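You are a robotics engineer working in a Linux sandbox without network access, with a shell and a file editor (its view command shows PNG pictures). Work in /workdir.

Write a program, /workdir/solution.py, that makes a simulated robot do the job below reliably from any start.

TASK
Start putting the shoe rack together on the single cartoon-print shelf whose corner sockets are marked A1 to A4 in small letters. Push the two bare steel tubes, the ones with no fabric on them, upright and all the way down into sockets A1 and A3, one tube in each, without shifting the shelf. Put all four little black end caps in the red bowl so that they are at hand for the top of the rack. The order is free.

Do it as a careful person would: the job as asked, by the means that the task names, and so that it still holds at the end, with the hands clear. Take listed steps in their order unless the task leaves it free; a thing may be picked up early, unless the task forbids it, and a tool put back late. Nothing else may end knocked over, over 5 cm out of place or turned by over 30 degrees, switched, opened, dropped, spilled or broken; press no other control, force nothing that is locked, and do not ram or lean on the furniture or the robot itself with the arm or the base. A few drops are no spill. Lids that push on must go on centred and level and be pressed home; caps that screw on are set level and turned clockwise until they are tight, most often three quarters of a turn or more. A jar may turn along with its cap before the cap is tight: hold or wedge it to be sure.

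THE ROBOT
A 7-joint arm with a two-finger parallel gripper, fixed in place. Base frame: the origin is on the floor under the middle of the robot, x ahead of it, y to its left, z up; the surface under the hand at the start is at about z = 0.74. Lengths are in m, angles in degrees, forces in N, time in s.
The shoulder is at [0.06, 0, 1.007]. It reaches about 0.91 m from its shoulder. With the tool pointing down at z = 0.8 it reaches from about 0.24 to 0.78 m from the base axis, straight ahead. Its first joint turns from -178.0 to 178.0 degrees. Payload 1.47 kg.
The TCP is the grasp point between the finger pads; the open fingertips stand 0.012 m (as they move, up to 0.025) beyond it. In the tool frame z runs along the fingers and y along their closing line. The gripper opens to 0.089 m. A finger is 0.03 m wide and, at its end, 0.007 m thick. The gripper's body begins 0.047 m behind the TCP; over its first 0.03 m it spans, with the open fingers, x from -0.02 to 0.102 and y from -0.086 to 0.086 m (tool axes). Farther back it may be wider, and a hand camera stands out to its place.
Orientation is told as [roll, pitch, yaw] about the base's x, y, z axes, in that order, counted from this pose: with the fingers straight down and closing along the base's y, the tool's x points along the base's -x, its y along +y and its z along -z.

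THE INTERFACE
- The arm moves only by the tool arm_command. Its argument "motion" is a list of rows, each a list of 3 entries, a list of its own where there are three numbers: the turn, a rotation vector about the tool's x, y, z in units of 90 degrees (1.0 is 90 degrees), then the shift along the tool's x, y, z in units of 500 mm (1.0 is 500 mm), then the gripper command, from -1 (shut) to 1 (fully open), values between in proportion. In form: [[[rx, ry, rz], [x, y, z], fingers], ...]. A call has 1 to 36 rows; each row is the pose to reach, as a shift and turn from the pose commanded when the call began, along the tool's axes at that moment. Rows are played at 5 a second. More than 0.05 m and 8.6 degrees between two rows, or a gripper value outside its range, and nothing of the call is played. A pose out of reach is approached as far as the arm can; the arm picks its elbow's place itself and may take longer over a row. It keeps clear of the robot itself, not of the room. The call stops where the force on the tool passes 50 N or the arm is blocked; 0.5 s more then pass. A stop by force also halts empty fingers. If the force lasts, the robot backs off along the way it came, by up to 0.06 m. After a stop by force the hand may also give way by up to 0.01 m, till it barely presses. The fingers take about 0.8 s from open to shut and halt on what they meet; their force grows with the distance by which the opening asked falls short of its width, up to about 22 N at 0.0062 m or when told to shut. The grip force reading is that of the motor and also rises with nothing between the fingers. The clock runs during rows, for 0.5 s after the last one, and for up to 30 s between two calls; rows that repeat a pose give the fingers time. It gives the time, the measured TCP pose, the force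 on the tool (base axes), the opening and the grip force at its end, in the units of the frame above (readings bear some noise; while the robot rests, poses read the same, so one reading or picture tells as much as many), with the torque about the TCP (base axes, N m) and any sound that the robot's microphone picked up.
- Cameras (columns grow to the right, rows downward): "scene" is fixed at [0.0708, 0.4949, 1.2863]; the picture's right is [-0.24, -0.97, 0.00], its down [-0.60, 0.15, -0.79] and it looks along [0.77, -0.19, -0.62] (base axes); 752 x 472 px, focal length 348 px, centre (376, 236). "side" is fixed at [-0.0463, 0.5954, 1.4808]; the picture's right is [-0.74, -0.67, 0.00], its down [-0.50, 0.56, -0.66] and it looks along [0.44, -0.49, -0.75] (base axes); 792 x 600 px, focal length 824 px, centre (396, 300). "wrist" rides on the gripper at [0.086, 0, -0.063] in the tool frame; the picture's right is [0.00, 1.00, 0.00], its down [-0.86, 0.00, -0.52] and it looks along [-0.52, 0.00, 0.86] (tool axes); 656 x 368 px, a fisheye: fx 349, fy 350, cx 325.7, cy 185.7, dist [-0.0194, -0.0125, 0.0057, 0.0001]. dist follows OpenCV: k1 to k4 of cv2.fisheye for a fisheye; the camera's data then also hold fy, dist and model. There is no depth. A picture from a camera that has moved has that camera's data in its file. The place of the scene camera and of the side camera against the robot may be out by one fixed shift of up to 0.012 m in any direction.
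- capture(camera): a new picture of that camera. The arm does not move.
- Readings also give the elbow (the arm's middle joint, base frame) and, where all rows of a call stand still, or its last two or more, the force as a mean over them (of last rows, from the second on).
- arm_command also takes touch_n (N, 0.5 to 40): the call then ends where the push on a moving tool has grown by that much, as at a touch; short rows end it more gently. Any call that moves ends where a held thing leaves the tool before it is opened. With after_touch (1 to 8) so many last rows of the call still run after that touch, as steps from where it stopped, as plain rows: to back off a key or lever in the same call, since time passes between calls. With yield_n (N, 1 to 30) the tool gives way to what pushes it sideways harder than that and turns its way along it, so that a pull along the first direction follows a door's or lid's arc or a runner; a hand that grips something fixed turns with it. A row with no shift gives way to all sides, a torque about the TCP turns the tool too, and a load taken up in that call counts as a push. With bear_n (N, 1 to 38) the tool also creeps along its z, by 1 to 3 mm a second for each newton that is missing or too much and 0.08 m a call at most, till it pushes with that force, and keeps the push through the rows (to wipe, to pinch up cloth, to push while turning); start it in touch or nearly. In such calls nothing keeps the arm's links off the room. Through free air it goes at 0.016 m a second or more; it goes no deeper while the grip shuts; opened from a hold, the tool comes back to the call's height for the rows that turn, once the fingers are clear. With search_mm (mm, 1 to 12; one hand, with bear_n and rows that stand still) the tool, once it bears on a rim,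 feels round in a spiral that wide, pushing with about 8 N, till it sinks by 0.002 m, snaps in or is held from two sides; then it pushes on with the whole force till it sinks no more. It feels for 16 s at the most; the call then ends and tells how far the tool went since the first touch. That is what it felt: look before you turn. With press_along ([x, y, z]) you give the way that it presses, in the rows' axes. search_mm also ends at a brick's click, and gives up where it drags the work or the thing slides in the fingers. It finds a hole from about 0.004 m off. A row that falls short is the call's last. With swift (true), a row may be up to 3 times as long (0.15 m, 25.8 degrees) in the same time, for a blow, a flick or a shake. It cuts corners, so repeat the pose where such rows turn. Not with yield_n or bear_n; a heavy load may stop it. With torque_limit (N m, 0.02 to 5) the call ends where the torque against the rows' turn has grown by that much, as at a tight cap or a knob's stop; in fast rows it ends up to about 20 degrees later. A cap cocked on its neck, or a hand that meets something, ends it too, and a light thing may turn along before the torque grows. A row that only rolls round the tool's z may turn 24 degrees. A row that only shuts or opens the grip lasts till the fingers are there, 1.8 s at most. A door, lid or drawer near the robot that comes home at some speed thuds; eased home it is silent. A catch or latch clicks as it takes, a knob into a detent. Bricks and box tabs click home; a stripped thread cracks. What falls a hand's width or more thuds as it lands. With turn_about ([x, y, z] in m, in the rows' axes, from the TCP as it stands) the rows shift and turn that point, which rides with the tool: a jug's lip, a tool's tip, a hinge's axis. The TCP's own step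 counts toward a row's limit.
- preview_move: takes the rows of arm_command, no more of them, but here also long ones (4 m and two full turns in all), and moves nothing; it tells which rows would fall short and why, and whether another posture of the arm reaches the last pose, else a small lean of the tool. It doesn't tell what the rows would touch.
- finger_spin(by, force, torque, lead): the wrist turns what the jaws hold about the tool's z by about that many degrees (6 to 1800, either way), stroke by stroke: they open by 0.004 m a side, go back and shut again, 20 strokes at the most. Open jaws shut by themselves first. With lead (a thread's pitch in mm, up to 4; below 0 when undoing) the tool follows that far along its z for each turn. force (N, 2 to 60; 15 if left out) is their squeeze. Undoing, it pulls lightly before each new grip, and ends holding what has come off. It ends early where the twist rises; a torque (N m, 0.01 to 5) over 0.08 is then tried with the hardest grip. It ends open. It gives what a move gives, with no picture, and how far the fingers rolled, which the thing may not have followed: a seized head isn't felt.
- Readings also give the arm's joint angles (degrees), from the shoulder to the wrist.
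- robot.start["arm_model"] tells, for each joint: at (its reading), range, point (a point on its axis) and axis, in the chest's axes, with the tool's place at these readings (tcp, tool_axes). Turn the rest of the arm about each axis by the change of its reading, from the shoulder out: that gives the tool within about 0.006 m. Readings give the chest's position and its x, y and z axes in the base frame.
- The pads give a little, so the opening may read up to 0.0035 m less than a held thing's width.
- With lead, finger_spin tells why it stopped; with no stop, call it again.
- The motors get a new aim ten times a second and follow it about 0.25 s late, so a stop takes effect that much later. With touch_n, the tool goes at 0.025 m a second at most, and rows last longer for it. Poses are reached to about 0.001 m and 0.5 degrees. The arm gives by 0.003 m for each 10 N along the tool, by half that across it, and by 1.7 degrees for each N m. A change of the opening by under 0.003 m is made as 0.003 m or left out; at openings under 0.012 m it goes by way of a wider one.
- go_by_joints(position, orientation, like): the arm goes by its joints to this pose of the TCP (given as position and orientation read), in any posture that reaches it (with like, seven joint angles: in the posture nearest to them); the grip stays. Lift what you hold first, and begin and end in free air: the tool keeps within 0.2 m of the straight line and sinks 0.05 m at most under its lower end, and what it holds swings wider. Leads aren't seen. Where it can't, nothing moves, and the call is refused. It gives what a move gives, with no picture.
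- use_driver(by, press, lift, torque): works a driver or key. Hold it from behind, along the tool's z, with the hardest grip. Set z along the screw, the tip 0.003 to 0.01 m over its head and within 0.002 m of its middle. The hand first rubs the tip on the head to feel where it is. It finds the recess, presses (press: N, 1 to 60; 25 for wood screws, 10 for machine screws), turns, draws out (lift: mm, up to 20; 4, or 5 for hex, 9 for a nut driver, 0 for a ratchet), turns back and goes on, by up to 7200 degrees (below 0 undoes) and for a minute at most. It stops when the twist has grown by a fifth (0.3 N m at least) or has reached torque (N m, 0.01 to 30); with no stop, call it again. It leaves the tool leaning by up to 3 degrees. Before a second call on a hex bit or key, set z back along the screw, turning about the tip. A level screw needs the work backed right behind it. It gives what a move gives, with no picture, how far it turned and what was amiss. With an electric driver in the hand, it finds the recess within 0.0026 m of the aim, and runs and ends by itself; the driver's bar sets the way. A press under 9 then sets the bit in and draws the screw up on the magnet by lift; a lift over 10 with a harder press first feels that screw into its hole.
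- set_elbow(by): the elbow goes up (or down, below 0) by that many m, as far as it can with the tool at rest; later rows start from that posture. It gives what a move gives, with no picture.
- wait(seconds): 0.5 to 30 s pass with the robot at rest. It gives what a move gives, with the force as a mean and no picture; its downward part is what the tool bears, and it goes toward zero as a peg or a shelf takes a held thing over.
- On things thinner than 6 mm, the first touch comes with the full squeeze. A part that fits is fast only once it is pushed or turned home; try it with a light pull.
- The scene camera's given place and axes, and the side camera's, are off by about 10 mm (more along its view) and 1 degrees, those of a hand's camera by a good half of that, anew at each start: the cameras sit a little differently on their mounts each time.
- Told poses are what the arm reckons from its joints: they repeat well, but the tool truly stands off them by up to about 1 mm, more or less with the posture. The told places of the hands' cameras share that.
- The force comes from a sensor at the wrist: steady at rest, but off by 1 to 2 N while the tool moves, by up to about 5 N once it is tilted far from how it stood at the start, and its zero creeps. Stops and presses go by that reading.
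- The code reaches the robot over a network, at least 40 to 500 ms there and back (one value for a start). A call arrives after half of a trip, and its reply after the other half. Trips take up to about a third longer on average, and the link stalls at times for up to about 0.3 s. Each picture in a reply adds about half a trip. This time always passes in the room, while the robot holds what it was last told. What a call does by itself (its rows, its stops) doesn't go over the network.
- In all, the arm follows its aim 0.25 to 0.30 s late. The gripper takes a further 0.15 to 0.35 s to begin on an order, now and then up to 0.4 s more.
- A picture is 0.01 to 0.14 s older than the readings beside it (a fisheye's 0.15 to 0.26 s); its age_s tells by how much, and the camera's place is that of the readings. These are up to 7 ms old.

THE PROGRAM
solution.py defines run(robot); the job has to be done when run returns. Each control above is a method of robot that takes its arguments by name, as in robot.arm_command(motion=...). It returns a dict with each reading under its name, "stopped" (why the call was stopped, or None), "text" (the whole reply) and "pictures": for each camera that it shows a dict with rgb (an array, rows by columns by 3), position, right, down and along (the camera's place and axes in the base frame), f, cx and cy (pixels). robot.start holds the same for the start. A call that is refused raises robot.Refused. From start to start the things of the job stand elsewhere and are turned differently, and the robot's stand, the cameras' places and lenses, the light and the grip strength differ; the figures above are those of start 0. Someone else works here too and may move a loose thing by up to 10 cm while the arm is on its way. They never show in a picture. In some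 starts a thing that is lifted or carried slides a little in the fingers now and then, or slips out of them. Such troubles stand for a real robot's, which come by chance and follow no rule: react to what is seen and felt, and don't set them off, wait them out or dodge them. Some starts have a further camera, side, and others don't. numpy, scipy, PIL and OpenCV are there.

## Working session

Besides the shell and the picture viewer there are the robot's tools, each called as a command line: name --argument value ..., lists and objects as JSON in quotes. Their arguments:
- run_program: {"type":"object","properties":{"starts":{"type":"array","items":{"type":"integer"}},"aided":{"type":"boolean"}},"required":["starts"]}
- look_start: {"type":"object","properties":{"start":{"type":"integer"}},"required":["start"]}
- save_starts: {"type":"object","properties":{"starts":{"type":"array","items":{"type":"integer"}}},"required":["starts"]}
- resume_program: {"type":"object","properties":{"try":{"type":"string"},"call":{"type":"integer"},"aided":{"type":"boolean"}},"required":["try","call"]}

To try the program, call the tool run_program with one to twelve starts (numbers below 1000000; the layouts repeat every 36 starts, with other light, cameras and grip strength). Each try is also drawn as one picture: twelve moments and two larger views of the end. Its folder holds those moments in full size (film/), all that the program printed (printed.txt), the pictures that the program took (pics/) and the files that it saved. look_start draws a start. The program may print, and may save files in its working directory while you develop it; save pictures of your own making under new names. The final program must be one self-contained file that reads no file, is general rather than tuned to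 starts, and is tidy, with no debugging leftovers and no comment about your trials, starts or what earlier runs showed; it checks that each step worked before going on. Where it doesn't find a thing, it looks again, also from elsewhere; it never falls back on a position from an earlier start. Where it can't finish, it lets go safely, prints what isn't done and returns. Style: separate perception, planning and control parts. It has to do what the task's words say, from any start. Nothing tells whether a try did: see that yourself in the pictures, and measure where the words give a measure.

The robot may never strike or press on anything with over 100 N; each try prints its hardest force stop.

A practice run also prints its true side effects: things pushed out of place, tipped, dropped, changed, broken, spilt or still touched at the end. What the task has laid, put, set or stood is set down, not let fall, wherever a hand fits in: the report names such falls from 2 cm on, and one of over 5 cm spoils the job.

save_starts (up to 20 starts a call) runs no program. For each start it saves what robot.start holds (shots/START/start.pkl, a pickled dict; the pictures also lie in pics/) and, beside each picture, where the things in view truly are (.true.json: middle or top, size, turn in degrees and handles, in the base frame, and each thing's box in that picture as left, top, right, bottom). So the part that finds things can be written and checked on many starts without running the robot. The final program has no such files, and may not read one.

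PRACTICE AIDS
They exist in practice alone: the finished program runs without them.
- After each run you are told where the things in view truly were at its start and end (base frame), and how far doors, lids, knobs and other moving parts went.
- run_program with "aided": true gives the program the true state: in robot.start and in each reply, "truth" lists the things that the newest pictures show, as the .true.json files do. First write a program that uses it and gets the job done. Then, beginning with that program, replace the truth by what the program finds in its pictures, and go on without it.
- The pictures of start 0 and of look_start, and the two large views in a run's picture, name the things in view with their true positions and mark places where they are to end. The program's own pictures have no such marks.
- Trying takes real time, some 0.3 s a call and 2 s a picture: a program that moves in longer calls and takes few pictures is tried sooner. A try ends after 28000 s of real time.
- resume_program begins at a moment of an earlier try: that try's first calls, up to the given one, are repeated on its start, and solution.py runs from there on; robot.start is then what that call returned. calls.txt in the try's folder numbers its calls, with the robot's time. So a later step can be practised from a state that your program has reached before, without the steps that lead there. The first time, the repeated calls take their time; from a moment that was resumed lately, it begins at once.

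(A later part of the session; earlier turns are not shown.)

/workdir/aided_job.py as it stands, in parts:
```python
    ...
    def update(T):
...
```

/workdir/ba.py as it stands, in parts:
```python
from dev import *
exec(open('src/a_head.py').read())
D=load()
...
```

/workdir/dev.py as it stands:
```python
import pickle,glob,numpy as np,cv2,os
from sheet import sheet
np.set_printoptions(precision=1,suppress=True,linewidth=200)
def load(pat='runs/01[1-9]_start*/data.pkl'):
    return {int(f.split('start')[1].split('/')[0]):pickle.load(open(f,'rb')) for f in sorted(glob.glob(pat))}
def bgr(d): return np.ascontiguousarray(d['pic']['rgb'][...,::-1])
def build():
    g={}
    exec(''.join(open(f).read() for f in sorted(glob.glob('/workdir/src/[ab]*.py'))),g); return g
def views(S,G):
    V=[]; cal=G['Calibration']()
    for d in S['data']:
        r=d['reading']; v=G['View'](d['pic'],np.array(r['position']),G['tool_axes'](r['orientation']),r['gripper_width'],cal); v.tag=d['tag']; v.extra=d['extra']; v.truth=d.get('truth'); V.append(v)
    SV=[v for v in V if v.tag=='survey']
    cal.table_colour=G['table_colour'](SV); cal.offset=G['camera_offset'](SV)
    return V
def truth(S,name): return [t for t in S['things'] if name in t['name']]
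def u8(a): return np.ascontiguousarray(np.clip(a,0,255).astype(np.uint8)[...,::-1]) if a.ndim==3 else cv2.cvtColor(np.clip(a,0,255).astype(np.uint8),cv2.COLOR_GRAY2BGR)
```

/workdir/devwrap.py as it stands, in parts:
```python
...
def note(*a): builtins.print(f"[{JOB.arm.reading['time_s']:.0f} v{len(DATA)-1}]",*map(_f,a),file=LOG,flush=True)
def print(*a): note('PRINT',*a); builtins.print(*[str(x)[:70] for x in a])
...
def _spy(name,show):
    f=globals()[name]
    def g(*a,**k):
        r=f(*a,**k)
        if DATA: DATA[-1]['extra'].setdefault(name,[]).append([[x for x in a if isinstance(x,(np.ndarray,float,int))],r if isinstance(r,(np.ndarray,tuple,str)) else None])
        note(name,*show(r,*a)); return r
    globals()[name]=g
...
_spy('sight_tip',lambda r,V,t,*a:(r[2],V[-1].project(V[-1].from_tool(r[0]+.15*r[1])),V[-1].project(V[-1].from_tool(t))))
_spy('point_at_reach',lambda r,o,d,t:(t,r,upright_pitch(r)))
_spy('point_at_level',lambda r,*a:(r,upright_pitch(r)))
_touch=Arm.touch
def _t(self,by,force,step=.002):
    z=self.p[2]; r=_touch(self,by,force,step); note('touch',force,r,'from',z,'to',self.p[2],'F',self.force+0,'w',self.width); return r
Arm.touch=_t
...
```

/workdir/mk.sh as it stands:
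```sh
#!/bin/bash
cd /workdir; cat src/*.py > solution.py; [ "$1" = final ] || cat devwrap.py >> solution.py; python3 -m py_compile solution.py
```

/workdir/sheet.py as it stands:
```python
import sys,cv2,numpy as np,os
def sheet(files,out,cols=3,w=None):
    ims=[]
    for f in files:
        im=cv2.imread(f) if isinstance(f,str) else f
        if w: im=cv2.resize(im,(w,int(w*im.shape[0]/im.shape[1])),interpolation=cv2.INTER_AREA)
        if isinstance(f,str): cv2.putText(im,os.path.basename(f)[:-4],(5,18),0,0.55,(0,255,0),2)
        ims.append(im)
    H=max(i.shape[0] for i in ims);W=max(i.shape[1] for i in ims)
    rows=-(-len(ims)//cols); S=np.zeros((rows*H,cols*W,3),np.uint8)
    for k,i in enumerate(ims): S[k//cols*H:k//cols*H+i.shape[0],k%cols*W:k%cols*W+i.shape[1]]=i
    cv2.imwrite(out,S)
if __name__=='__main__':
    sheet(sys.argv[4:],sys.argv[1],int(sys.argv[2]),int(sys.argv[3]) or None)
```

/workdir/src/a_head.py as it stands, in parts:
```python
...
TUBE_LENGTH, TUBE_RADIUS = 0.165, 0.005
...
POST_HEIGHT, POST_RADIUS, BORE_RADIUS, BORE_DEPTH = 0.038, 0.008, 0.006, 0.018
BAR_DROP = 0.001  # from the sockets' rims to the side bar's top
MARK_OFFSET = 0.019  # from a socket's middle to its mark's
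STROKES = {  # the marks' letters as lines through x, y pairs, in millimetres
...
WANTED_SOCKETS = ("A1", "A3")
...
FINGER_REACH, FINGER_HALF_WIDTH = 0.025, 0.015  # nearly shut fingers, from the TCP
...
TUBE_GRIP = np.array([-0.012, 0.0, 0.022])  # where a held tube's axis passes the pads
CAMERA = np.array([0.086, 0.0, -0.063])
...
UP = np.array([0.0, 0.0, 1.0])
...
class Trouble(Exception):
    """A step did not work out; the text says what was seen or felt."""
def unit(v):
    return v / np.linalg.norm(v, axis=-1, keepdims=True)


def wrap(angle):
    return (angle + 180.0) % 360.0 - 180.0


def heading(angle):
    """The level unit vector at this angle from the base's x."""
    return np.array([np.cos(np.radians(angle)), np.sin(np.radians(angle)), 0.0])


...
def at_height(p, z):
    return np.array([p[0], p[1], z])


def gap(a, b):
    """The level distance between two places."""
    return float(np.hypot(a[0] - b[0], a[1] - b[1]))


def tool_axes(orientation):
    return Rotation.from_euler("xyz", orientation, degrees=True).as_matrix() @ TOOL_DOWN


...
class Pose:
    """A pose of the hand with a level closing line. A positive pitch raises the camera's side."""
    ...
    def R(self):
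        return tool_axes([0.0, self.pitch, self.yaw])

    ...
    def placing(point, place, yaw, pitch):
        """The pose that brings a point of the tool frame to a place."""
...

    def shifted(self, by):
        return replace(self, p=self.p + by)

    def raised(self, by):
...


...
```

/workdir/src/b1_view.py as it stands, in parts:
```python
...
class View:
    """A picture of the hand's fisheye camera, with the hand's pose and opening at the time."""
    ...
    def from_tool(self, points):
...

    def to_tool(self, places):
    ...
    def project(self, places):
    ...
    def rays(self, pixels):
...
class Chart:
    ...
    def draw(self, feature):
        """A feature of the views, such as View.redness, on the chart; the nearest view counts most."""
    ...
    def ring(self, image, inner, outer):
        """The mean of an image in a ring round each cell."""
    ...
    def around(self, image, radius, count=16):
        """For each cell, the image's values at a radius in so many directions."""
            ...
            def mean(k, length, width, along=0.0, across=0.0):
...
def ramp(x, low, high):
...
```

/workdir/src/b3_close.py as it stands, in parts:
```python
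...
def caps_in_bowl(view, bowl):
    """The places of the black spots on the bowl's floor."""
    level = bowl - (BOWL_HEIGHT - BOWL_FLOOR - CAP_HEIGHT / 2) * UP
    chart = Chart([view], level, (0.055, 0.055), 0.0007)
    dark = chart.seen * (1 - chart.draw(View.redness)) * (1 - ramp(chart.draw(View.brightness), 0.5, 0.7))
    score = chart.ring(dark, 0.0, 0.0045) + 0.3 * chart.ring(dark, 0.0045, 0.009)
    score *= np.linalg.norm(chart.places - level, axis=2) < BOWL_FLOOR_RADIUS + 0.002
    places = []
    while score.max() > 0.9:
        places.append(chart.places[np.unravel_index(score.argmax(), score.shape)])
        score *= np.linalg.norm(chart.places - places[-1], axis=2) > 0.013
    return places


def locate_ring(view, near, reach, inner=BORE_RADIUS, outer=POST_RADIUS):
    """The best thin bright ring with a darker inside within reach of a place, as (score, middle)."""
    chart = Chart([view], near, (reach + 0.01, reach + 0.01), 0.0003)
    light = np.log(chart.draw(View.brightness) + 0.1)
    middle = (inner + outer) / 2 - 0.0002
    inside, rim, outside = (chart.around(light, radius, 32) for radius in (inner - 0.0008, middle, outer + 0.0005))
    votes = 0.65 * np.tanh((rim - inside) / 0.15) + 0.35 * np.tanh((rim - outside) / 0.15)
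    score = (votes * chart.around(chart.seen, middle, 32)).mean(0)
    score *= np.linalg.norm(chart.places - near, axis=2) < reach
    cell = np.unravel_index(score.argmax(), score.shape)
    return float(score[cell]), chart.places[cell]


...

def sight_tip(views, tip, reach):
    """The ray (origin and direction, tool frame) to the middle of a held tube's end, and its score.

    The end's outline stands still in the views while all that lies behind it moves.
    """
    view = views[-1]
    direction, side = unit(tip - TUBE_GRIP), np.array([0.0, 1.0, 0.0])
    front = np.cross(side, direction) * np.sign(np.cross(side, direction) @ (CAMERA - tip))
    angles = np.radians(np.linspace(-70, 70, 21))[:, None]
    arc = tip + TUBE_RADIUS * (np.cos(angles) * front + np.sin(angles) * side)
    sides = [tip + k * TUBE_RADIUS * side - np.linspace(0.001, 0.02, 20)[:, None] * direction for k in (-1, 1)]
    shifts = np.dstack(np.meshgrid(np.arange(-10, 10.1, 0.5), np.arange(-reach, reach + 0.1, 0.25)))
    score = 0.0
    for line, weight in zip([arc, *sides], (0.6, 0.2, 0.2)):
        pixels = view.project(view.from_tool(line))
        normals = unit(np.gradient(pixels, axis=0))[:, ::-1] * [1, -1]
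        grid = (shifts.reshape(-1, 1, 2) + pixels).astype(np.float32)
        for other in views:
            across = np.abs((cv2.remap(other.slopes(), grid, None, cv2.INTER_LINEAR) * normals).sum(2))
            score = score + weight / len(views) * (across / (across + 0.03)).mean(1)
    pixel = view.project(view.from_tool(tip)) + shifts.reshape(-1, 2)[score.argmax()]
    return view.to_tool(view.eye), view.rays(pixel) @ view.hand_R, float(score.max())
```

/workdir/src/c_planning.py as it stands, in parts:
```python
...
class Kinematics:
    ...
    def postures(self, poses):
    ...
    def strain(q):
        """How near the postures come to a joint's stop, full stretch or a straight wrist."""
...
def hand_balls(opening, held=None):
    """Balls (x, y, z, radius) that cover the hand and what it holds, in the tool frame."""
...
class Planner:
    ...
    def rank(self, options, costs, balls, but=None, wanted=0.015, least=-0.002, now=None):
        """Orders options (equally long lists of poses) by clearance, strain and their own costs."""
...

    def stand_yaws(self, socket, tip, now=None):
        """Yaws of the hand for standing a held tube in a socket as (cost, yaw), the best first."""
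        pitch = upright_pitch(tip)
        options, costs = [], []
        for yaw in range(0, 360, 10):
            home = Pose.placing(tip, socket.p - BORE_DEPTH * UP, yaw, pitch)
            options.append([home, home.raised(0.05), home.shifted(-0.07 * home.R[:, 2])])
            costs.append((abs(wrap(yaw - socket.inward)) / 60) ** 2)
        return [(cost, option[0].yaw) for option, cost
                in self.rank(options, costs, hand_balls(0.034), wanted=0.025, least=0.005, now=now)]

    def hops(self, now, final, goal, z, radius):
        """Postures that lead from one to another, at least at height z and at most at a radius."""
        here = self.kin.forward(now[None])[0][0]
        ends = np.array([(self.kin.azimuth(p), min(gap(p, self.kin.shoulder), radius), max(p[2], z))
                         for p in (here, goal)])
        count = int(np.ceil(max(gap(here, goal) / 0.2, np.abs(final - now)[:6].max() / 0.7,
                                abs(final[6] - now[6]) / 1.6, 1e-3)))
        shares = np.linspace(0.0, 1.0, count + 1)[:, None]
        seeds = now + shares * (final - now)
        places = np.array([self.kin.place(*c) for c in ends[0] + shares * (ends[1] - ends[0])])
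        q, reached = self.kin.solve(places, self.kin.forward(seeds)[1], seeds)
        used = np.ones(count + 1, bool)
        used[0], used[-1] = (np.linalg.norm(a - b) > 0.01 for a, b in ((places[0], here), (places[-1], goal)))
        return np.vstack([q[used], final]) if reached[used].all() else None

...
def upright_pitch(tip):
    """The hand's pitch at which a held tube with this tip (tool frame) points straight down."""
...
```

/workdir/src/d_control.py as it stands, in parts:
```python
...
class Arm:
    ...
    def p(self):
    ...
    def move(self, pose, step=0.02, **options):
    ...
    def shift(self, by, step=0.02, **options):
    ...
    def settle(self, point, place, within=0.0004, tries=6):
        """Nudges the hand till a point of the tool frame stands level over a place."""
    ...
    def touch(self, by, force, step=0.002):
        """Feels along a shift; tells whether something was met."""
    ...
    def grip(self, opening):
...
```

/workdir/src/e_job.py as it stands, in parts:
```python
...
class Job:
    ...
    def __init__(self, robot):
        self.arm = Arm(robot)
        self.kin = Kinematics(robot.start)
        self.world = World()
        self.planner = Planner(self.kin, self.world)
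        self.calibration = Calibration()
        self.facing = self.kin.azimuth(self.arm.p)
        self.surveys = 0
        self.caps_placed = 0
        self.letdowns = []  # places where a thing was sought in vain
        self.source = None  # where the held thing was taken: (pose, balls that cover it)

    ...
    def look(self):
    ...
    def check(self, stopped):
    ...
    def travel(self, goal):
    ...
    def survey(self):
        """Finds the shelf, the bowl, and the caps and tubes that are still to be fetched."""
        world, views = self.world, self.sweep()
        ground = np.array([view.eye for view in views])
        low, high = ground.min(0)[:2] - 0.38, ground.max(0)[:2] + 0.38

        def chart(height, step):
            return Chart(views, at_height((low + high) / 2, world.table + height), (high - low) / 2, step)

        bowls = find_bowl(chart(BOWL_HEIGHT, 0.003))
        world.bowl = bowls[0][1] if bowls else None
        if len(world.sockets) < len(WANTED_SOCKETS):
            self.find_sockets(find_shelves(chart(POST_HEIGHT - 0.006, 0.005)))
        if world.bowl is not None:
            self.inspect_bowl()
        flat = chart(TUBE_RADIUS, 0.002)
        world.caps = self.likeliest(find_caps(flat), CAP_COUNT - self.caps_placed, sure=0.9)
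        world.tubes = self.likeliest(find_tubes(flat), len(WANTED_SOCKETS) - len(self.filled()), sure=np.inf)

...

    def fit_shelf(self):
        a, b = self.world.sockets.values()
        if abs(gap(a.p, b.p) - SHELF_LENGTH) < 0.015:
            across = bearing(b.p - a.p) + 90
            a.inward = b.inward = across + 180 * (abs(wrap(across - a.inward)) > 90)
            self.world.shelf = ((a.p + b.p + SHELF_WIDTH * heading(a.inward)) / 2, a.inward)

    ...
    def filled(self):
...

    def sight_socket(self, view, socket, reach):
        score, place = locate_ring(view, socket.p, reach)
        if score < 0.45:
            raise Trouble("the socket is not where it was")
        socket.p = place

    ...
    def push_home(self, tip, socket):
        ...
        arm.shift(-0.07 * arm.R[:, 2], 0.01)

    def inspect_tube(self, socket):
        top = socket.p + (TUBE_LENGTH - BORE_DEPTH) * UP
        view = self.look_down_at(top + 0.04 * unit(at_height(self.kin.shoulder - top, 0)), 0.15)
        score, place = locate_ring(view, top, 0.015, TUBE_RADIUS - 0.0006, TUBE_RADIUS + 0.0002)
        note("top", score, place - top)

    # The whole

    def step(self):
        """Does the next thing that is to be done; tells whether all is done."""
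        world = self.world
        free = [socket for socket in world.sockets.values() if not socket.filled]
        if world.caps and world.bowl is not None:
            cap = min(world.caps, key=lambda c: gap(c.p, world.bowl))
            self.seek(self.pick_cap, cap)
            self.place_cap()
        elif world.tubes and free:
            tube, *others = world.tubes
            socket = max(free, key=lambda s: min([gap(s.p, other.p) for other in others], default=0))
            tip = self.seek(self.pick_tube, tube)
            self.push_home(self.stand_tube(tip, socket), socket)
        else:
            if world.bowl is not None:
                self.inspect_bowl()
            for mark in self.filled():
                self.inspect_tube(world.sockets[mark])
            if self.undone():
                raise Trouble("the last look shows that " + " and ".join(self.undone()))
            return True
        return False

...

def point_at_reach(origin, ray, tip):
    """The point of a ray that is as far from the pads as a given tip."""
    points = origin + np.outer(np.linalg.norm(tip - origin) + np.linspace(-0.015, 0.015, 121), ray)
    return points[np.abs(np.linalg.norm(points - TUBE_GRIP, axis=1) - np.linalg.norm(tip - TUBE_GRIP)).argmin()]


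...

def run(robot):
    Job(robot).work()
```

```bash
cd /workdir; cut -c1-170 runs/012_start0/log.txt
```

```text
[40 v7] camera_offset [-6.2  2.2  5.2]
[51 v8] locate_ring 0.9173 [ 0.6 -5.7  0. ] err [-1.6  2.8]
[51 v8] read_mark A1
[57 v9] locate_ring 0.8969 [ 9.  -8.7  0. ] err [-0.5 -0.5]
[57 v9] read_mark A3
[63 v10] locate_bowl [-3.   4.5  0. ] err [-1.   0.7]
[63 v10] caps_in_bowl 0 
[63 v10] likeliest 4 [(0.99, [334, 448]), (0.99, [422, 264]), (0.98, [280, 296]), (0.98, [430, 378]), (0.29, [204, -298]), (0.29, [202, -332])]
[63 v10] likeliest 2 [(0.65, [338, 144]), (0.6, [376, 54]), (0.44, [-292, -392]), (0.4, [500, -550])]
[78 v11] locate_cap [-2.  0.  0.] err [-1.   0.2]
[82 v12] locate_cap [0. 1. 0.] err [-1.   1.2]
[86 v12] touch 1.5000 True from 0.7854 to 0.7649 F [-100.  400.  600.] w 0.0341
[98 v13] locate_bowl [0.  1.5 0. ] err [-1.   2.2]
[98 v13] caps_in_bowl 0 
[104 v13] touch 1.5000 True from 0.7971 to 0.7731 F [ 500. -100.  500.] w 0.0104
[105 v14] locate_bowl [ 3.  -1.5  0. ] err [2.  0.7]
[117 v15] locate_cap [-3. -1.  0.] err [0.  0.2]
[120 v16] locate_cap [-1.  1.  0.] err [-1.   1.2]
[125 v16] touch 1.5000 True from 0.7857 to 0.7650 F [ 300. -100.  800.] w 0.0343
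[138 v17] locate_bowl [0. 0. 0.] err [-1.   2.2]
[138 v17] caps_in_bowl 0 
[141 v17] touch 1.5000 True from 0.7969 to 0.7920 F [ 600. -100. 1300.] w 0.0104
[146 v17] touch 1.5000 True from 0.7971 to 0.7739 F [ 300. -400.  700.] w 0.0104
[148 v18] locate_bowl [-1.5  0.   0. ] err [-2.5  2.2]
[160 v19] locate_cap [-2.  0.  0.] err [-1.   0.2]
[164 v20] locate_cap [0. 1. 0.] err [-1.   1.2]
[169 v20] touch 1.5000 True from 0.7855 to 0.7650 F [ 400. -300.  500.] w 0.0343
[182 v21] locate_bowl [0. 0. 0.] err [-1.   2.2]
[182 v21] caps_in_bowl 0 
[186 v21] touch 1.5000 True from 0.7978 to 0.7904 F [ 400. -300.  900.] w 0.0104
[190 v21] touch 1.5000 True from 0.7968 to 0.7903 F [ 300. -200. 1300.] w 0.0104
[196 v21] touch 1.5000 True from 0.7974 to 0.7736 F [ 500.  100. 1000.] w 0.0104
[197 v22] locate_bowl [1.5 0.  0. ] err [0.5 2.2]
[209 v23] locate_cap [-1. -1.  0.] err [0.  0.2]
[213 v24] locate_cap [-1.  1.  0.] err [-1.   1.2]
[218 v24] touch 1.5000 True from 0.7856 to 0.7649 F [400.   0. 400.] w 0.0343
[225 v24] PRINT Looking again, as the move was stopped: the held thing left the tool; the commanded pose is now the measured one.
[264 v31] camera_offset [-6.6  2.2  4.9]
[274 v32] locate_bowl [-3.   1.5  0. ] err [-1.6  0.6]
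[274 v32] caps_in_bowl 3 [ 14.7  -7.7  11.2  16.1 -16.8  10.5]
[274 v32] likeliest 1 [(0.87, [398, 286]), (0.4, [202, -296]), (0.32, [822, 12])]
[274 v32] likeliest 2 [(0.65, [374, 56]), (0.6, [338, 146]), (0.46, [500, -642]), (0.41, [500, -608])]
[287 v33] locate_cap [ 0. -1.  0.] err [ 0.4 -1.9]
[290 v34] locate_cap [ 1. -1.  0.] err [ 1.4 -2.9]
[295 v34] touch 1.5000 True from 0.7859 to 0.7647 F [500.   0. 900.] w 0.0343
[308 v35] locate_bowl [1.5 1.5 0. ] err [-0.1  2.1]
[308 v35] caps_in_bowl 1 [  1.4 -41.3]
[312 v35] touch 1.5000 True from 0.7976 to 0.7881 F [500. 100. 700.] w 0.0187
[317 v35] touch 1.5000 True from 0.7977 to 0.7764 F [700. 200. 400.] w 0.0187
[318 v36] locate_bowl [-1.5 -1.5  0. ] err [-1.6  0.6]
[332 v37] locate_tube [-0.  4.  0.] -3.0000 err [1.4 1.1]
[335 v38] locate_tube [-0.2 -0.5  0. ] 2.0000 err [1.2 0.6]
[339 v38] touch 1.5000 True from 0.7809 to 0.7683 F [ 700. -300. 1400.] w 0.0317
[350 v39] locate_ring 0.8896 [2.1 0.6 0. ] err [1.6 0.1]
[354 v40] sight_tip 0.7145 [314.1  64.3] [317.1  66.1]
[354 v40] point_at_reach [51.7  0.  85.6] [52.6 -1.2 84.7] -45.8459
[358 v40] touch 1.0000 True from 0.8828 to 0.8768 F [100. 100. 100.] w 0.0099
[363 v42] sight_tip 0.7052 [314.6  64.3] [314.1  63.8]
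[363 v42] point_at_level [51.3 -1.2 90.3] -42.8299
[363 v42] locate_ring 0.7921 [0.  0.3 0. ] err [1.6 0.4]
[366 v43] sight_tip 0.7028 [314.7  64.7] [314.7  64.2]
[366 v43] point_at_level [51.  -1.2 90.6] -42.5838
[366 v43] locate_ring 0.9243 [ 0.3 -0.3  0. ] err [1.9 0.1]
[370 v43] touch 2.0000 False from 0.8825 to 0.8747 F [300. 200. 100.] w 0.0099
[373 v43] touch 8.0000 True from 0.8747 to 0.8629 F [ 400.  300. -900.] w 0.0099
[373 v43] push True 0.0020 [ 400.  300. -900.]
[375 v43] touch 14.0000 False from 0.8629 to 0.8615 F [-0.2 -0.9  7.3] w 0.0099
[375 v43] push2 False 0.0009 [-0.2 -0.9  7.3]
[385 v44] locate_tube [-2.4  5.1  0. ] 1.0000 err [-0.   3.3]
[388 v45] locate_tube [ 1.5 -1.7  0. ] -1.0000 err [1.4 1.6]
[392 v45] touch 1.5000 True from 0.7809 to 0.7684 F [ 600. -200. 1300.] w 0.0320
[404 v46] locate_ring 0.7885 [ 1.8 -2.4  0. ] err [ 0.2 -0.6]
[407 v47] sight_tip 0.4674 [317.6  65.5] [318.6  66. ]
[407 v47] point_at_reach [51.7  0.  85.6] [51.9 -0.4 85.4] -45.2474
[411 v47] touch 1.0000 True from 0.8827 to 0.8761 F [ 800. -100.  600.] w 0.0099
[417 v49] sight_tip 0.5186 [317.1  64.8] [317.6  66.1]
[417 v49] point_at_level [51.9 -0.7 88.5] -43.8443
[417 v49] locate_ring 0.7092 [ 0.6 -0.3  0. ] err [ 0.8 -0.9]
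[419 v50] sight_tip 0.5039 [316.8  64.8] [316.8  64.5]
[419 v50] point_at_level [51.7 -0.7 88.6] -43.7218
[419 v50] locate_ring 0.6608 [0.3 0.  0. ] err [ 1.1 -0.9]
[425 v50] touch 2.0000 False from 0.8806 to 0.8723 F [300.   0. 200.] w 0.0099
[428 v50] touch 8.0000 True from 0.8723 to 0.8610 F [ 700.    0. -600.] w 0.0099
[428 v50] push True 0.0012 [ 700.    0. -600.]
[430 v50] touch 14.0000 False from 0.8610 to 0.8601 F [-0.4 -0.2  8.7] w 0.0099
[430 v50] push2 False 0.0006 [-0.4 -0.2  8.7]
[440 v51] locate_bowl [-1.5 -3.   0. ] err [-1.6 -0.9]
[440 v51] caps_in_bowl 4 [-12.6  -7.   21.   -7.  -16.8  10.5  11.2  17.5]
[445 v52] locate_ring 0.4707 [-0.9  1.5  0. ] err [0.2 0.6]
[445 v52] top 0.4707 [-0.9  1.5  0. ]
[450 v53] locate_ring 0.3600 [0.6 2.4 0. ] err [1.5 1.5]
[450 v53] top 0.3600 [0.6 2.4 0. ]
[450 v53] PRINT Done: the tubes stand in A1 and A3 and the caps are in the bowl.
[450 v53] cpu 23.2448
```

```bash
cd /workdir; cat >> dev.py <<'E'
def run_views(path,G):
    S=pickle.load(open(path+'/data.pkl','rb')); V=[]; cal=G['Calibration']()
    for d in S['data']:
        r=d['reading']; v=G['View'](d['pic'],np.array(r['position']),G['tool_axes'](r['orientation']),r['gripper_width'],cal); v.tag=d['tag']; v.extra=d['extra']; v.truth=d.get('truth'); v.sweep=d['sweep']; v.reading=r; V.append(v)
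    SV=[v for v in V if v.tag=='sweep' and v.sweep==1]
    cal.table_colour=G['table_colour'](SV); cal.offset=G['camera_offset'](SV)
    return V
def show(V,idx,out='view/a.png',cols=2,crop=None,scale=1):
    ims=[]
    for i in idx:
        im=np.ascontiguousarray(V[i].raw[...,::-1])
        if crop: im=im[crop[1]:crop[3],crop[0]:crop[2]]
        im=cv2.resize(im,None,fx=scale,fy=scale,interpolation=cv2.INTER_CUBIC); cv2.putText(im,str(i),(5,18),0,.55,(0,255,0),2); ims.append(im)
    sheet(ims,out,cols)
E
cat > /tmp/t.py <<'E'
import sys; sys.path.insert(0,'/workdir')
from dev import *
G=build(); globals().update(G); V=run_views('runs/012_start0',G)
show(V,[35,36,51,53])
show(V,[39,40,41,43,46,47,48,50],'view/b.png',4,(255,10,385,130),2.5)
for i in (39,40,41,42,43,46,47,48,49,50):
    v=V[i]; t=min([t for t in v.truth if 'short' in t['name']],key=lambda t:gap(t['centre'],v.hand_p)); c=np.array(t['centre'])
    d=np.array([*(heading(t['yaw'])[:2]*np.cos(np.radians(t['tilt']))),np.sin(np.radians(t['tilt']))])
    print(i,t['tilt'],t['foot_top_z'],v.to_tool(c-.0825*UP)*1e3)
E
python3 /tmp/t.py
```

```text
39 90 [0.806, 0.971] [53.3 -0.4 86.6]
40 90 [0.796, 0.961] [53.4 -0.8 86.5]
41 90 [0.778, 0.943] [53.   0.2 86.4]
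42 91 [0.786, 0.951] [54.3 -0.5 85.9]
43 88 [0.789, 0.954] [51.  -0.3 89.5]
46 90 [0.807, 0.972] [52.6 -0.6 87.3]
47 90 [0.796, 0.962] [52.1 -0.1 87. ]
48 90 [0.778, 0.943] [52.7 -0.3 87. ]
49 90 [0.787, 0.952] [52.4  0.3 87.2]
50 88 [0.789, 0.954] [51.5 -0.3 88.1]
```

View /workdir/view/a.png

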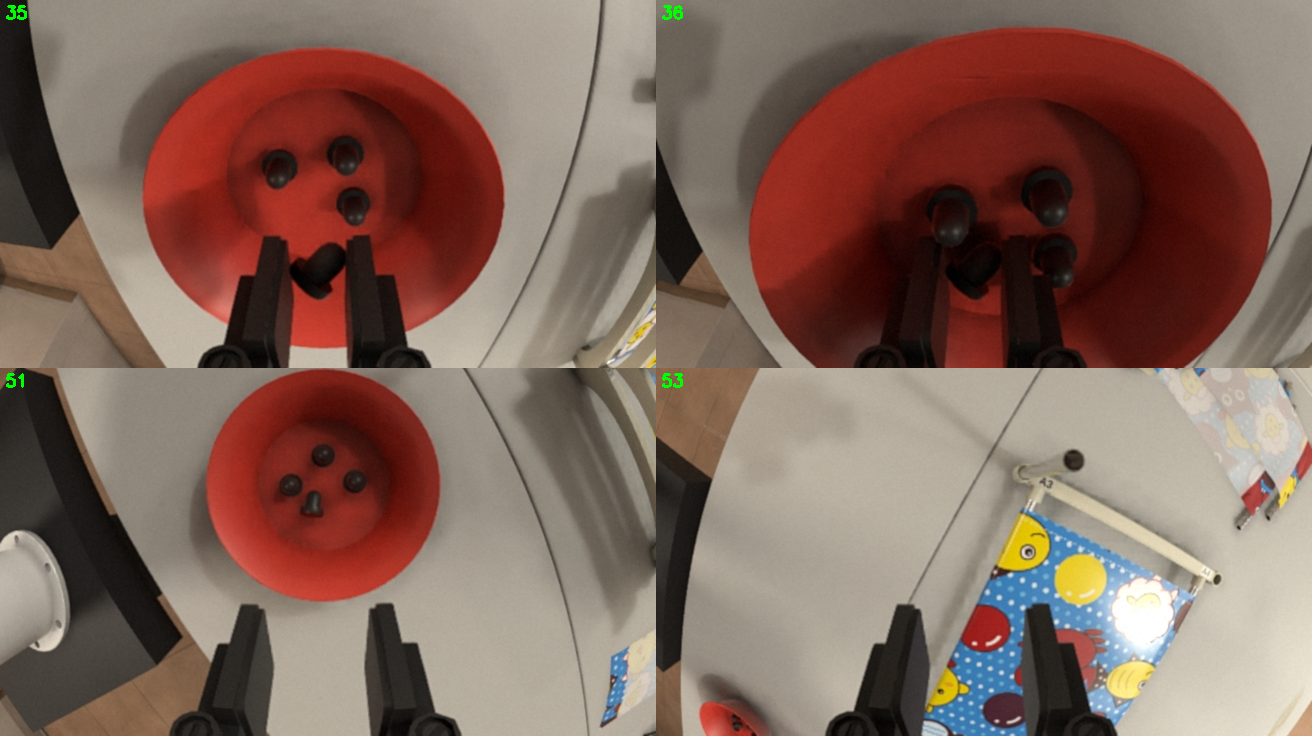

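View /workdir/view/b.png

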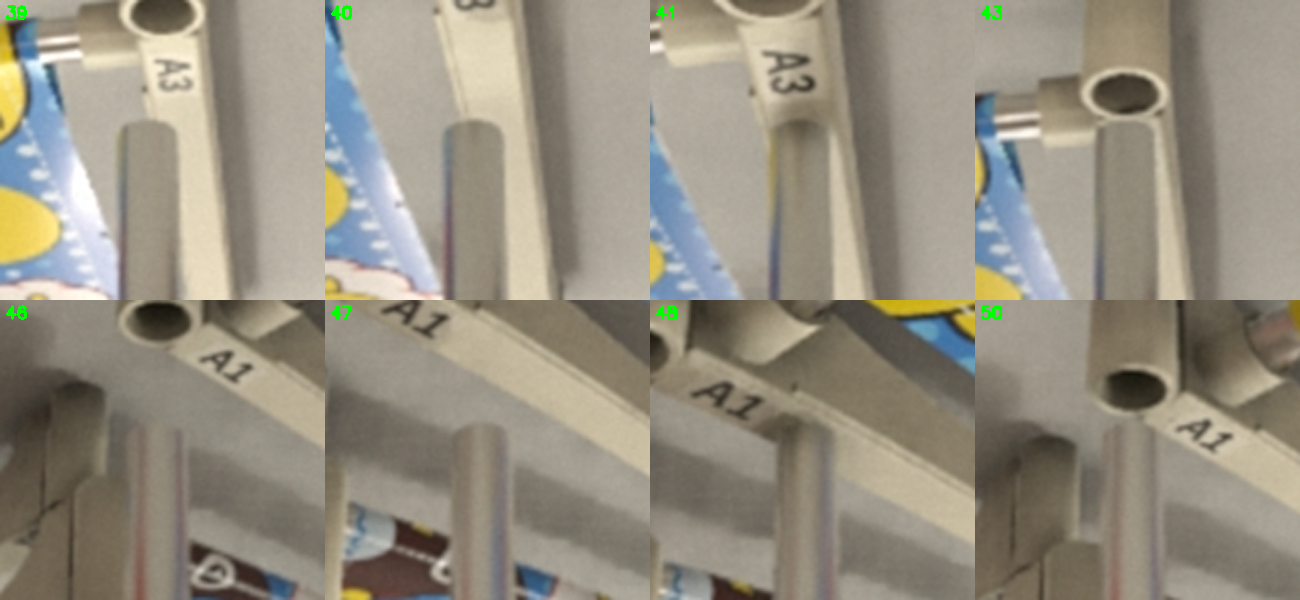

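```bash
cd /workdir; python3 - <<'E'
s=open('src/a_head.py').read()
s=s.replace('''BAR_DROP = 0.001  # from the sockets' rims to the side bar's top
''','')
open('src/a_head.py','w').write(s)

s=open('src/b3_close.py').read()
a=s.index("    dark = chart.seen * (1 - chart.draw(View.redness))"); b=s.index("    score = chart.ring(dark, 0.0, 0.0045)")
s=s[:a]+'''    red = chart.draw(lambda view: view.colours()[..., 0])
    about = cv2.morphologyEx(red, cv2.MORPH_CLOSE, cv2.getStructuringElement(cv2.MORPH_ELLIPSE, (41, 41)))
    dark = chart.seen * (1 - ramp(red / (about + 0.01), 0.55, 0.8))
'''+s[b:]
s=s.replace('''def locate_ring(view, near, reach, inner=BORE_RADIUS, outer=POST_RADIUS):''','''def locate_socket(view, near, reach):''')
s=s.replace('''    middle = (inner + outer) / 2 - 0.0002
    inside, rim, outside = (chart.around(light, radius, 32) for radius in (inner - 0.0008, middle, outer + 0.0005))
''','''    inside, rim, outside = (chart.around(light, BORE_RADIUS + d, 32) for d in (-0.0008, 0.0008, 0.0025))
''').replace("chart.around(chart.seen, middle, 32)","chart.around(chart.seen, BORE_RADIUS, 32)")
a=s.index('def sight_tip')
s=s[:a]+'''def sight_tip(views, tip):
    """The ray (origin and direction, tool frame) to the middle of a held tube's end, and its score.

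    The end's outline stands still in the views while all that lies behind it moves.
    """
    view = views[-1]
    direction, side = unit(tip - TUBE_GRIP), np.array([0.0, 1.0, 0.0])
    front = np.cross(side, direction)
    angles = np.radians(np.linspace(-70, 70, 21))[:, None]
    arc = tip + TUBE_RADIUS * (np.cos(angles) * front + np.sin(angles) * side)
    flanks = [tip + k * TUBE_RADIUS * side - np.linspace(0.001, 0.02, 20)[:, None] * direction for k in (-1, 1)]
    shifts = np.dstack(np.meshgrid(np.arange(-12, 12.1, 0.5), np.arange(-30, 30.1, 0.25))).reshape(-1, 2)
    evidence = np.zeros((len(views), len(shifts)))
    for row, other in zip(evidence, views):
        colours = np.log(other.colours(0.7) + 0.15)
        for line, weight in zip([arc, *flanks], (0.6, 0.2, 0.2)):
            pixels = view.project(view.from_tool(line))
            normals = unit(np.gradient(pixels, axis=0))[:, ::-1] * [1, -1]
            near, far = (cv2.remap(colours, (shifts[:, None] + pixels + k * normals).astype(np.float32), None,
                                   cv2.INTER_LINEAR) for k in (-1, 1))
            change = np.linalg.norm(near - far, axis=2)
            row += weight * (change / (change + 0.15)).mean(1)
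    score = (evidence.mean(0) + evidence.min(0)) / 2
    pixel = view.project(view.from_tool(tip)) + shifts[score.argmax()]
    return view.to_tool(view.eye), view.rays(pixel) @ view.hand_R, float(score.max())


def point_at_level(origin, ray, view, z):
    """The point of a ray of the tool frame that was at the level z when a view was taken."""
    return origin + ray * (z - view.from_tool(origin)[2]) / (view.hand_R @ ray)[2]
'''
open('src/b3_close.py','w').write(s)

s=open('src/c_planning.py').read()
a=s.index('    def stand_yaws'); b=s.index('    def hops')
s=s[:a]+'''    def gauge_poses(self, socket, tip, yaw):
        """Poses that show a held tube's end against the print, and last one with it over the side bar."""
        pitch = upright_pitch(tip)
        ray = tool_axes([0.0, pitch, yaw]) @ (tip - CAMERA)
        inside = at_height(self.world.shelf[0] - socket.p, 0.0)
        places = [socket.p + share * inside + 0.02 * ray / ray[2] for share in (0.44, 0.37, 0.3)]
        places.append(socket.p + 0.035 * heading(socket.inward) + 0.015 * UP)
        return [Pose.placing(tip, place, yaw, pitch) for place in places]

    def stand_yaw(self, socket, tip, now):
        """The hand's yaw for standing a held tube in a socket."""
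        options, costs = [], []
        for yaw in range(0, 360, 10):
            home = Pose.placing(tip, socket.p - BORE_DEPTH * UP, yaw, upright_pitch(tip))
            options.append([home, home.raised(0.05), home.shifted(-0.07 * home.R[:, 2]),
                            *self.gauge_poses(socket, tip, yaw)[::3]])
            costs.append((abs(wrap(yaw - socket.inward)) / 60) ** 2)
        ranked = self.rank(options, costs, hand_balls(0.034), wanted=0.025, least=0.005, now=now)
        if not ranked:
            raise Trouble("there is no room for the hand at the socket")
        return ranked[0][0][0].yaw

    def press_pose(self, top, yaw, now):
        """The pose, as upright as the arm's reach allows, with the shut fingertips flat on a tube's top."""
        options, costs = [], []
        for pitch in (0, -10, -20, -30):
            face = np.array([0.0, 0.0, FINGER_REACH + TUBE_RADIUS * abs(np.sin(np.radians(pitch)))])
            for turn in (0, -20, 20, -40, 40):
                pose = Pose.placing(face, top, yaw + turn, pitch)
                options.append([pose, pose.raised(0.04)])
                costs.append(abs(pitch) / 10 + abs(turn) / 40)
        q, reached = self.kin.postures([pose for option in options for pose in option])
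        costs += np.where(reached, self.kin.strain(q), np.inf).reshape(-1, 2).max(1)
        if not np.isfinite(costs.min()):
            raise Trouble("the tube's top is out of reach")
        return options[costs.argmin()][0]

'''+s[b:]
open('src/c_planning.py','w').write(s)

s=open('src/e_job.py').read()
s=s.replace('locate_ring','locate_socket')
a=s.index('    def sight_socket'); b=s.index('    # The whole')
s=s[:a]+'''    def gauge_tip(self, tip, socket, yaw):
        """Finds the held tube's end in the tool frame: its direction by sight, its height by touch."""
        *sightings, over_bar = self.planner.gauge_poses(socket, tip, yaw)
        views = []
        for pose in sightings:
            self.check(self.arm.move(pose, 0.015))
            views.append(self.look())
        origin, ray, score = sight_tip(views, tip)
        if score < 0.35:
            raise Trouble("the tube's end does not show")
        sighted = origin + ray * np.linalg.norm(tip - origin)
        self.check(self.arm.move(over_bar.shifted(over_bar.R @ (tip - sighted)), 0.015))
        met = self.arm.touch(-0.028 * UP, 1.0, 0.001)
        self.check(None)
        if not met:
            raise Trouble("the tube did not meet the side bar")
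        tip = point_at_level(origin, ray, self.look(), socket.p[2])
        self.check(self.arm.shift(0.012 * UP, 0.006))
        return tip

    def sight_socket(self, socket, reach):
        score, place = locate_socket(self.look(), socket.p, reach)
        if score < 0.45:
            self.sockets_known = False
            raise Trouble("the socket is not where it was")
        socket.p = place

    def stand_tube(self, tip, socket):
        """Lines the held tube up over the socket, lowers it in and pushes it down."""
        arm = self.arm
        yaw = self.planner.stand_yaw(socket, tip, arm.angles)

        def over(height):
            return Pose.placing(tip, socket.p + height * UP, yaw, upright_pitch(tip))

        def depth():
            return socket.p[2] - (arm.p + arm.R @ tip)[2]

        self.travel(over(0.025))
        self.sight_socket(socket, 0.025)
        for nudge in (0.0, 0.0, 0.002, -0.002, 0.004, -0.004):
            tip = self.gauge_tip(tip, socket, yaw)
            self.check(arm.move(over(0.011), 0.01))
            self.sight_socket(socket, 0.008)
            aim = socket.p + nudge * heading(yaw)
            self.check(arm.shift(aim + 0.003 * UP - arm.p - arm.R @ tip, 0.004))
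            arm.settle(tip, aim)
            on_rim = arm.touch(-0.008 * UP, 2.0, 0.001) and depth() < 0.0035
            note("probe", on_rim, depth())
            self.check(None)
            if not on_rim:
                arm.touch(-(BORE_DEPTH - depth()) * UP, 12.0)
                note("push", depth(), arm.force[2])
                firm = arm.touch(-0.012 * UP, max(12.0 - arm.force[2], 2.0)) or arm.force[2] > 4.0
                note("push", depth(), arm.force[2])
                if firm and depth() > 0.01:
                    break
            self.check(arm.shift((depth() + 0.02) * UP, 0.005))
        else:
            raise Trouble("the tube did not go into the socket")
        axis = arm.p + arm.R @ TUBE_GRIP
        self.source, socket.filled = None, True
        arm.grip(0.032)
        self.check(arm.shift(-0.07 * arm.R[:, 2], 0.01))
        self.press_home(socket, axis, yaw)

    def press_home(self, socket, axis, yaw):
        """Presses on a standing tube's top with shut fingers, and measures that it is all the way down."""
        arm = self.arm
        top = at_height(axis, socket.p[2] - BORE_DEPTH + TUBE_LENGTH)
        home = self.planner.press_pose(top, yaw, arm.angles)
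        self.check(arm.shift(0.06 * UP))
        arm.grip(0)
        self.travel(home.raised(0.035))
        self.check(arm.move(home.raised(0.012), 0.01))
        for force in (18.0, 28.0):
            met = arm.touch(-0.02 * UP, 2.0)
            note("top before", arm.p[2] - home.p[2], home.pitch)
            if not met:
                socket.filled = False
                raise Trouble("no tube stands in the socket")
            arm.touch(-0.025 * UP, force, 0.001)
            proud = arm.p[2] - home.p[2]
            note("top after", proud)
            arm.shift(0.008 * UP, 0.004)
            if proud < 0.001:
                break
        self.check(arm.shift(0.03 * UP, 0.01))

'''+s[b:]
s=s.replace('''            self.push_home(self.stand_tube(tip, socket), socket)
''','''            self.stand_tube(tip, socket)
''').replace('''            for mark in self.filled():
                self.inspect_tube(world.sockets[mark])
''','')
a=s.index('def point_at_reach'); b=s.index('def run(robot)')
s=s[:a]+s[b:]
s=s.replace('''        self.caps_placed = 0
''','''        self.caps_placed = 0
        self.sockets_known = False
''').replace("        if len(world.sockets) < len(WANTED_SOCKETS):\n","        if not self.sockets_known:\n")
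s=s.replace('''    def fit_shelf(self):
''','''    def fit_shelf(self):
        self.sockets_known = True
''')
open('src/e_job.py','w').write(s)

s=open('devwrap.py').read()
s=s.replace("locate_ring","locate_socket").replace("""_spy('point_at_reach',lambda r,o,d,t:(t,r,upright_pitch(r)))
_spy('point_at_level',lambda r,*a:(r,upright_pitch(r)))""","""def _truetip(v):
    T=[t for t in DATA[-1]['truth'] or [] if 'short' in t['name']]
    if not T: return ''
    t=min(T,key=lambda t:gap(t['centre'],v.hand_p)); c=v.to_tool(np.array(t['centre'])); return f"true c {c*1e3} tilt {t['tilt']} foot {t['foot_top_z'][0]}"
_spy('point_at_level',lambda r,o,d,v,z:(r,upright_pitch(r),'c',r-.0825*unit(r-TUBE_GRIP),_truetip(v)))""")
s=s.replace("note('touch',force,r,'from',z,'to',self.p[2],'F',self.force+0,'w',self.width)","note('touch',round(force,1),r,'from',z,'to',self.p[2],'F',self.force.tolist(),'w',self.width)")
open('devwrap.py','w').write(s)
E
cat > /tmp/t.py <<'E'
import sys; sys.path.insert(0,'/workdir')
from dev import *
G=build(); globals().update(G); V=run_views('runs/012_start0',G)
b=np.array([.362,-.077,.788])
for i in (13,17,21,32,35,51): print(i,np.array([(p-b)[:2] for p in caps_in_bowl(V[i],b)]).ravel()*1e3)
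for I in ([39,40,41],[46,47,48],[46,47,50]):
    o,r,sc=sight_tip([V[i] for i in I],np.array([.052,0,.086])); v=V[I[-1]]; print(sc,v.project(v.from_tool(o+.15*r)))
E
python3 /tmp/t.py; ./mk.sh
```

```text
13 [  9.8 -37.1]
17 [ 13.3  -5.6   8.4 -32.9]
21 [-20.3  14.7  10.5  -4.2   9.1 -35. ]
32 [-21.   10.5   7.   16.8  11.9  -7.7]
35 [  0.  -41.3 -19.6  14.    7.7  19.6  12.6  -4.2]
51 [-21.    9.8 -14.7  -7.7   7.   16.8  17.5  -8.4]
0.6066417743762333 [314.4  64.3]
0.3785330466926098 [317.3  65.4]
0.3709660929938158 [317.3  65.5]
```

run_program --starts '[1,3,5,13]' --aided true

```text
start 1: the program ran to its end; ended at 497 s after 328 calls; force stops 0; side effects: none; picture: runs/013_start1/film.png
truly, at the start (base frame, m): short steel tube middle [0.375, 0.34, 0.745], turned 55.0 degrees; socket marked A1 top [0.626, 0.392, 0.76], turned 50.0 degrees; short steel tube middle [0.346, 0.174, 0.745], turned 133.0 degrees; socket marked A3 top [0.302, 0.664, 0.76], turned 50.0 degrees; end cap middle [0.261, 0.471, 0.748], turned 133.0 degrees; plastic bowl middle [0.63, 0.195, 0.764], turned -180.0 degrees; end cap middle [0.234, 0.36, 0.748], turned -106.0 degrees; end cap middle [0.315, 0.569, 0.748], turned 113.0 degrees; end cap middle [0.216, 0.488, 0.748], turned -48.0 degrees
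truly, at the end (base frame, m): short steel tube middle [0.627, 0.391, 0.842], turned 18.0 degrees; socket marked A1 top [0.626, 0.391, 0.76], turned 50.0 degrees; short steel tube middle [0.302, 0.663, 0.842], turned 107.0 degrees; socket marked A3 top [0.302, 0.663, 0.76], turned 50.0 degrees; end cap middle [0.624, 0.174, 0.752], turned 83.0 degrees; plastic bowl middle [0.63, 0.195, 0.764], turned -180.0 degrees; end cap middle [0.649, 0.189, 0.752], turned -156.0 degrees; end cap middle [0.635, 0.214, 0.752], turned 63.0 degrees; end cap middle [0.611, 0.198, 0.752], turned -99.0 degrees; B-marked shoe rack shelf middle [0.92, 0.475, 0.835], turned -37.0 degrees; C-marked shoe rack shelf middle [0.908, 0.484, 0.797], turned -37.0 degrees; D-marked shoe rack shelf middle [0.92, 0.475, 0.759], turned -37.0 degrees; A-marked shoe rack shelf middle [0.538, 0.614, 0.759], turned 50.0 degrees; empty fabric panel middle [0.996, 0.136, 0.744], its own corners [[0.859, 0.124, 0.74], [0.917, 0.026, 0.741], [1.128, 0.153, 0.74], [1.07, 0.25, 0.74]], 100% lying open
Looking again, as no tube shows at its place.
Done: the tubes stand in A1 and A3 and the caps are in the bowl.

start 3: the program ran to its end; ended at 1077 s after 790 calls; force stops 0; side effects: red bowl was pushed out of place; picture: runs/013_start3/film.png
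truly, at the start (base frame, m): short steel tube middle [0.35, 0.382, 0.745], turned 90.0 degrees; socket marked A1 top [0.57, 0.034, 0.76], turned 5.0 degrees; short steel tube middle [0.278, 0.307, 0.745], turned 81.0 degrees; socket marked A3 top [0.533, 0.456, 0.76], turned 5.0 degrees; end cap middle [0.443, 0.379, 0.748], turned -128.0 degrees; plastic bowl middle [0.423, -0.015, 0.764], turned 79.0 degrees; end cap middle [0.319, 0.38, 0.748], turned 128.0 degrees; end cap middle [0.45, 0.522, 0.748], turned 46.0 degrees; end cap middle [0.317, 0.491, 0.748], turned -104.0 degrees; A-marked shoe rack shelf middle [0.665, 0.255, 0.759], turned 5.0 degrees
truly, at the end (base frame, m): short steel tube middle [0.35, 0.382, 0.745], turned 90.0 degrees; socket marked A1 top [0.57, 0.034, 0.76], turned 5.0 degrees; short steel tube middle [0.278, 0.307, 0.745], turned 81.0 degrees; socket marked A3 top [0.533, 0.456, 0.76], turned 5.0 degrees; end cap middle [0.512, 0.001, 0.746], turned 17.0 degrees; plastic bowl middle [0.47, -0.044, 0.764], turned 79.0 degrees; end cap middle [0.49, -0.05, 0.752], turned 68.0 degrees; end cap middle [0.456, -0.031, 0.752], turned -14.0 degrees; end cap middle [0.458, -0.059, 0.752], turned -7.0 degrees
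Looking again, as the move was stopped: the held thing left the tool; 
Looking again, as no cap shows at its place.
Looking again, as no cap shows at its place.
Looking again, as there is no room for the fingers at the cap.
Looking again, as no cap shows at its place.
Looking again, as no cap shows at its place.
Looking again, as no cap shows at its place.
Looking again, as no cap shows at its place.
Looking again, as no cap shows at its place.
Looking again, as no cap shows at its place.
Looking again, as no cap shows at its place.
Looking again, as the move was stopped: the held thing left the tool; 
Looking again, as no cap shows at its place.
Looking again, as no cap shows at its place.
Not done: socket A1 has no tube and socket A3 has no tube and only 3 o

start 5: the program ran to its end; ended at 408 s after 262 calls; force stops 0; side effects: none; picture: runs/013_start5/film.png
truly, at the start (base frame, m): short steel tube middle [0.49, 0.371, 0.745], turned 135.0 degrees; socket marked A1 top [0.697, 0.321, 0.76], turned 50.0 degrees; short steel tube middle [0.436, 0.214, 0.745], turned 72.0 degrees; socket marked A3 top [0.373, 0.593, 0.76], turned 50.0 degrees; end cap middle [0.356, 0.384, 0.748], turned -95.0 degrees; plastic bowl middle [0.594, 0.161, 0.764], turned 101.0 degrees; end cap middle [0.172, 0.349, 0.748], turned -125.0 degrees; end cap middle [0.254, 0.528, 0.748], turned 40.0 degrees; end cap middle [0.163, 0.492, 0.748], turned -19.0 degrees
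truly, at the end (base frame, m): short steel tube middle [0.697, 0.318, 0.842], turned -52.0 degrees; socket marked A1 top [0.697, 0.318, 0.76], turned 50.0 degrees; short steel tube middle [0.374, 0.591, 0.842], turned -3.0 degrees; socket marked A3 top [0.374, 0.591, 0.76], turned 50.0 degrees; end cap middle [0.614, 0.156, 0.752], turned -135.0 degrees; plastic bowl middle [0.594, 0.162, 0.764], turned 101.0 degrees; end cap middle [0.588, 0.142, 0.752], turned 175.0 degrees; end cap middle [0.601, 0.181, 0.752], turned -21.0 degrees; end cap middle [0.575, 0.165, 0.752], turned -80.0 degrees; A-marked shoe rack shelf middle [0.609, 0.541, 0.759], turned 50.0 degrees; C-marked shoe rack shelf middle [0.979, 0.413, 0.797], turned -37.0 degrees; B-marked shoe rack shelf middle [0.991, 0.404, 0.835], turned -37.0 degrees; D-marked shoe rack shelf middle [0.991, 0.404, 0.759], turned -37.0 degrees
Done: the tubes stand in A1 and A3 and the caps are in the bowl.

start 13: the program ran to its end; ended at 606 s after 323 calls; force stops 0; side effects: none; picture: runs/013_start13/film.png
truly, at the start (base frame, m): short steel tube middle [0.38, 0.352, 0.745], turned -2.0 degrees; socket marked A1 top [0.67, 0.034, 0.76], turned 5.0 degrees; short steel tube middle [0.445, 0.155, 0.745], turned -159.0 degrees; socket marked A3 top [0.633, 0.456, 0.76], turned 5.0 degrees; end cap middle [0.514, 0.376, 0.748], turned -32.0 degrees; plastic bowl middle [0.509, -0.037, 0.764], turned 109.0 degrees; end cap middle [0.37, 0.314, 0.748], turned 135.0 degrees; end cap middle [0.471, 0.509, 0.748], turned -32.0 degrees; end cap middle [0.425, 0.502, 0.748], turned -94.0 degrees
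truly, at the end (base frame, m): short steel tube middle [0.669, 0.035, 0.842], turned -154.0 degrees; socket marked A1 top [0.669, 0.035, 0.76], turned 5.0 degrees; short steel tube middle [0.634, 0.457, 0.842], turned 54.0 degrees; socket marked A3 top [0.633, 0.457, 0.76], turned 5.0 degrees; end cap middle [0.489, -0.045, 0.752], turned -82.0 degrees; plastic bowl middle [0.509, -0.037, 0.764], turned 109.0 degrees; end cap middle [0.515, -0.057, 0.752], turned 85.0 degrees; end cap middle [0.522, -0.018, 0.75], turned 107.0 degrees; end cap middle [0.493, -0.021, 0.752], turned -150.0 degrees; empty fabric panel middle [0.75, -0.408, 0.744], its own corners [[0.645, -0.32, 0.74], [0.616, -0.43, 0.741], [0.855, -0.49, 0.74], [0.884, -0.381, 0.74]], 100% lying open; B-marked shoe rack shelf middle [0.936, -0.115, 0.835], turned -82.0 degrees; C-marked shoe rack shelf middle [0.934, -0.1, 0.797], turned -82.0 degrees; D-marked shoe rack shelf middle [0.936, -0.115, 0.759], turned -82.0 degrees; A-marked shoe rack shelf middle [0.765, 0.256, 0.759], turned 5.0 degrees
Looking again, as the move was stopped: the held thing left the tool; 
Done: the tubes stand in A1 and A3 and the caps are in the bowl.
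```

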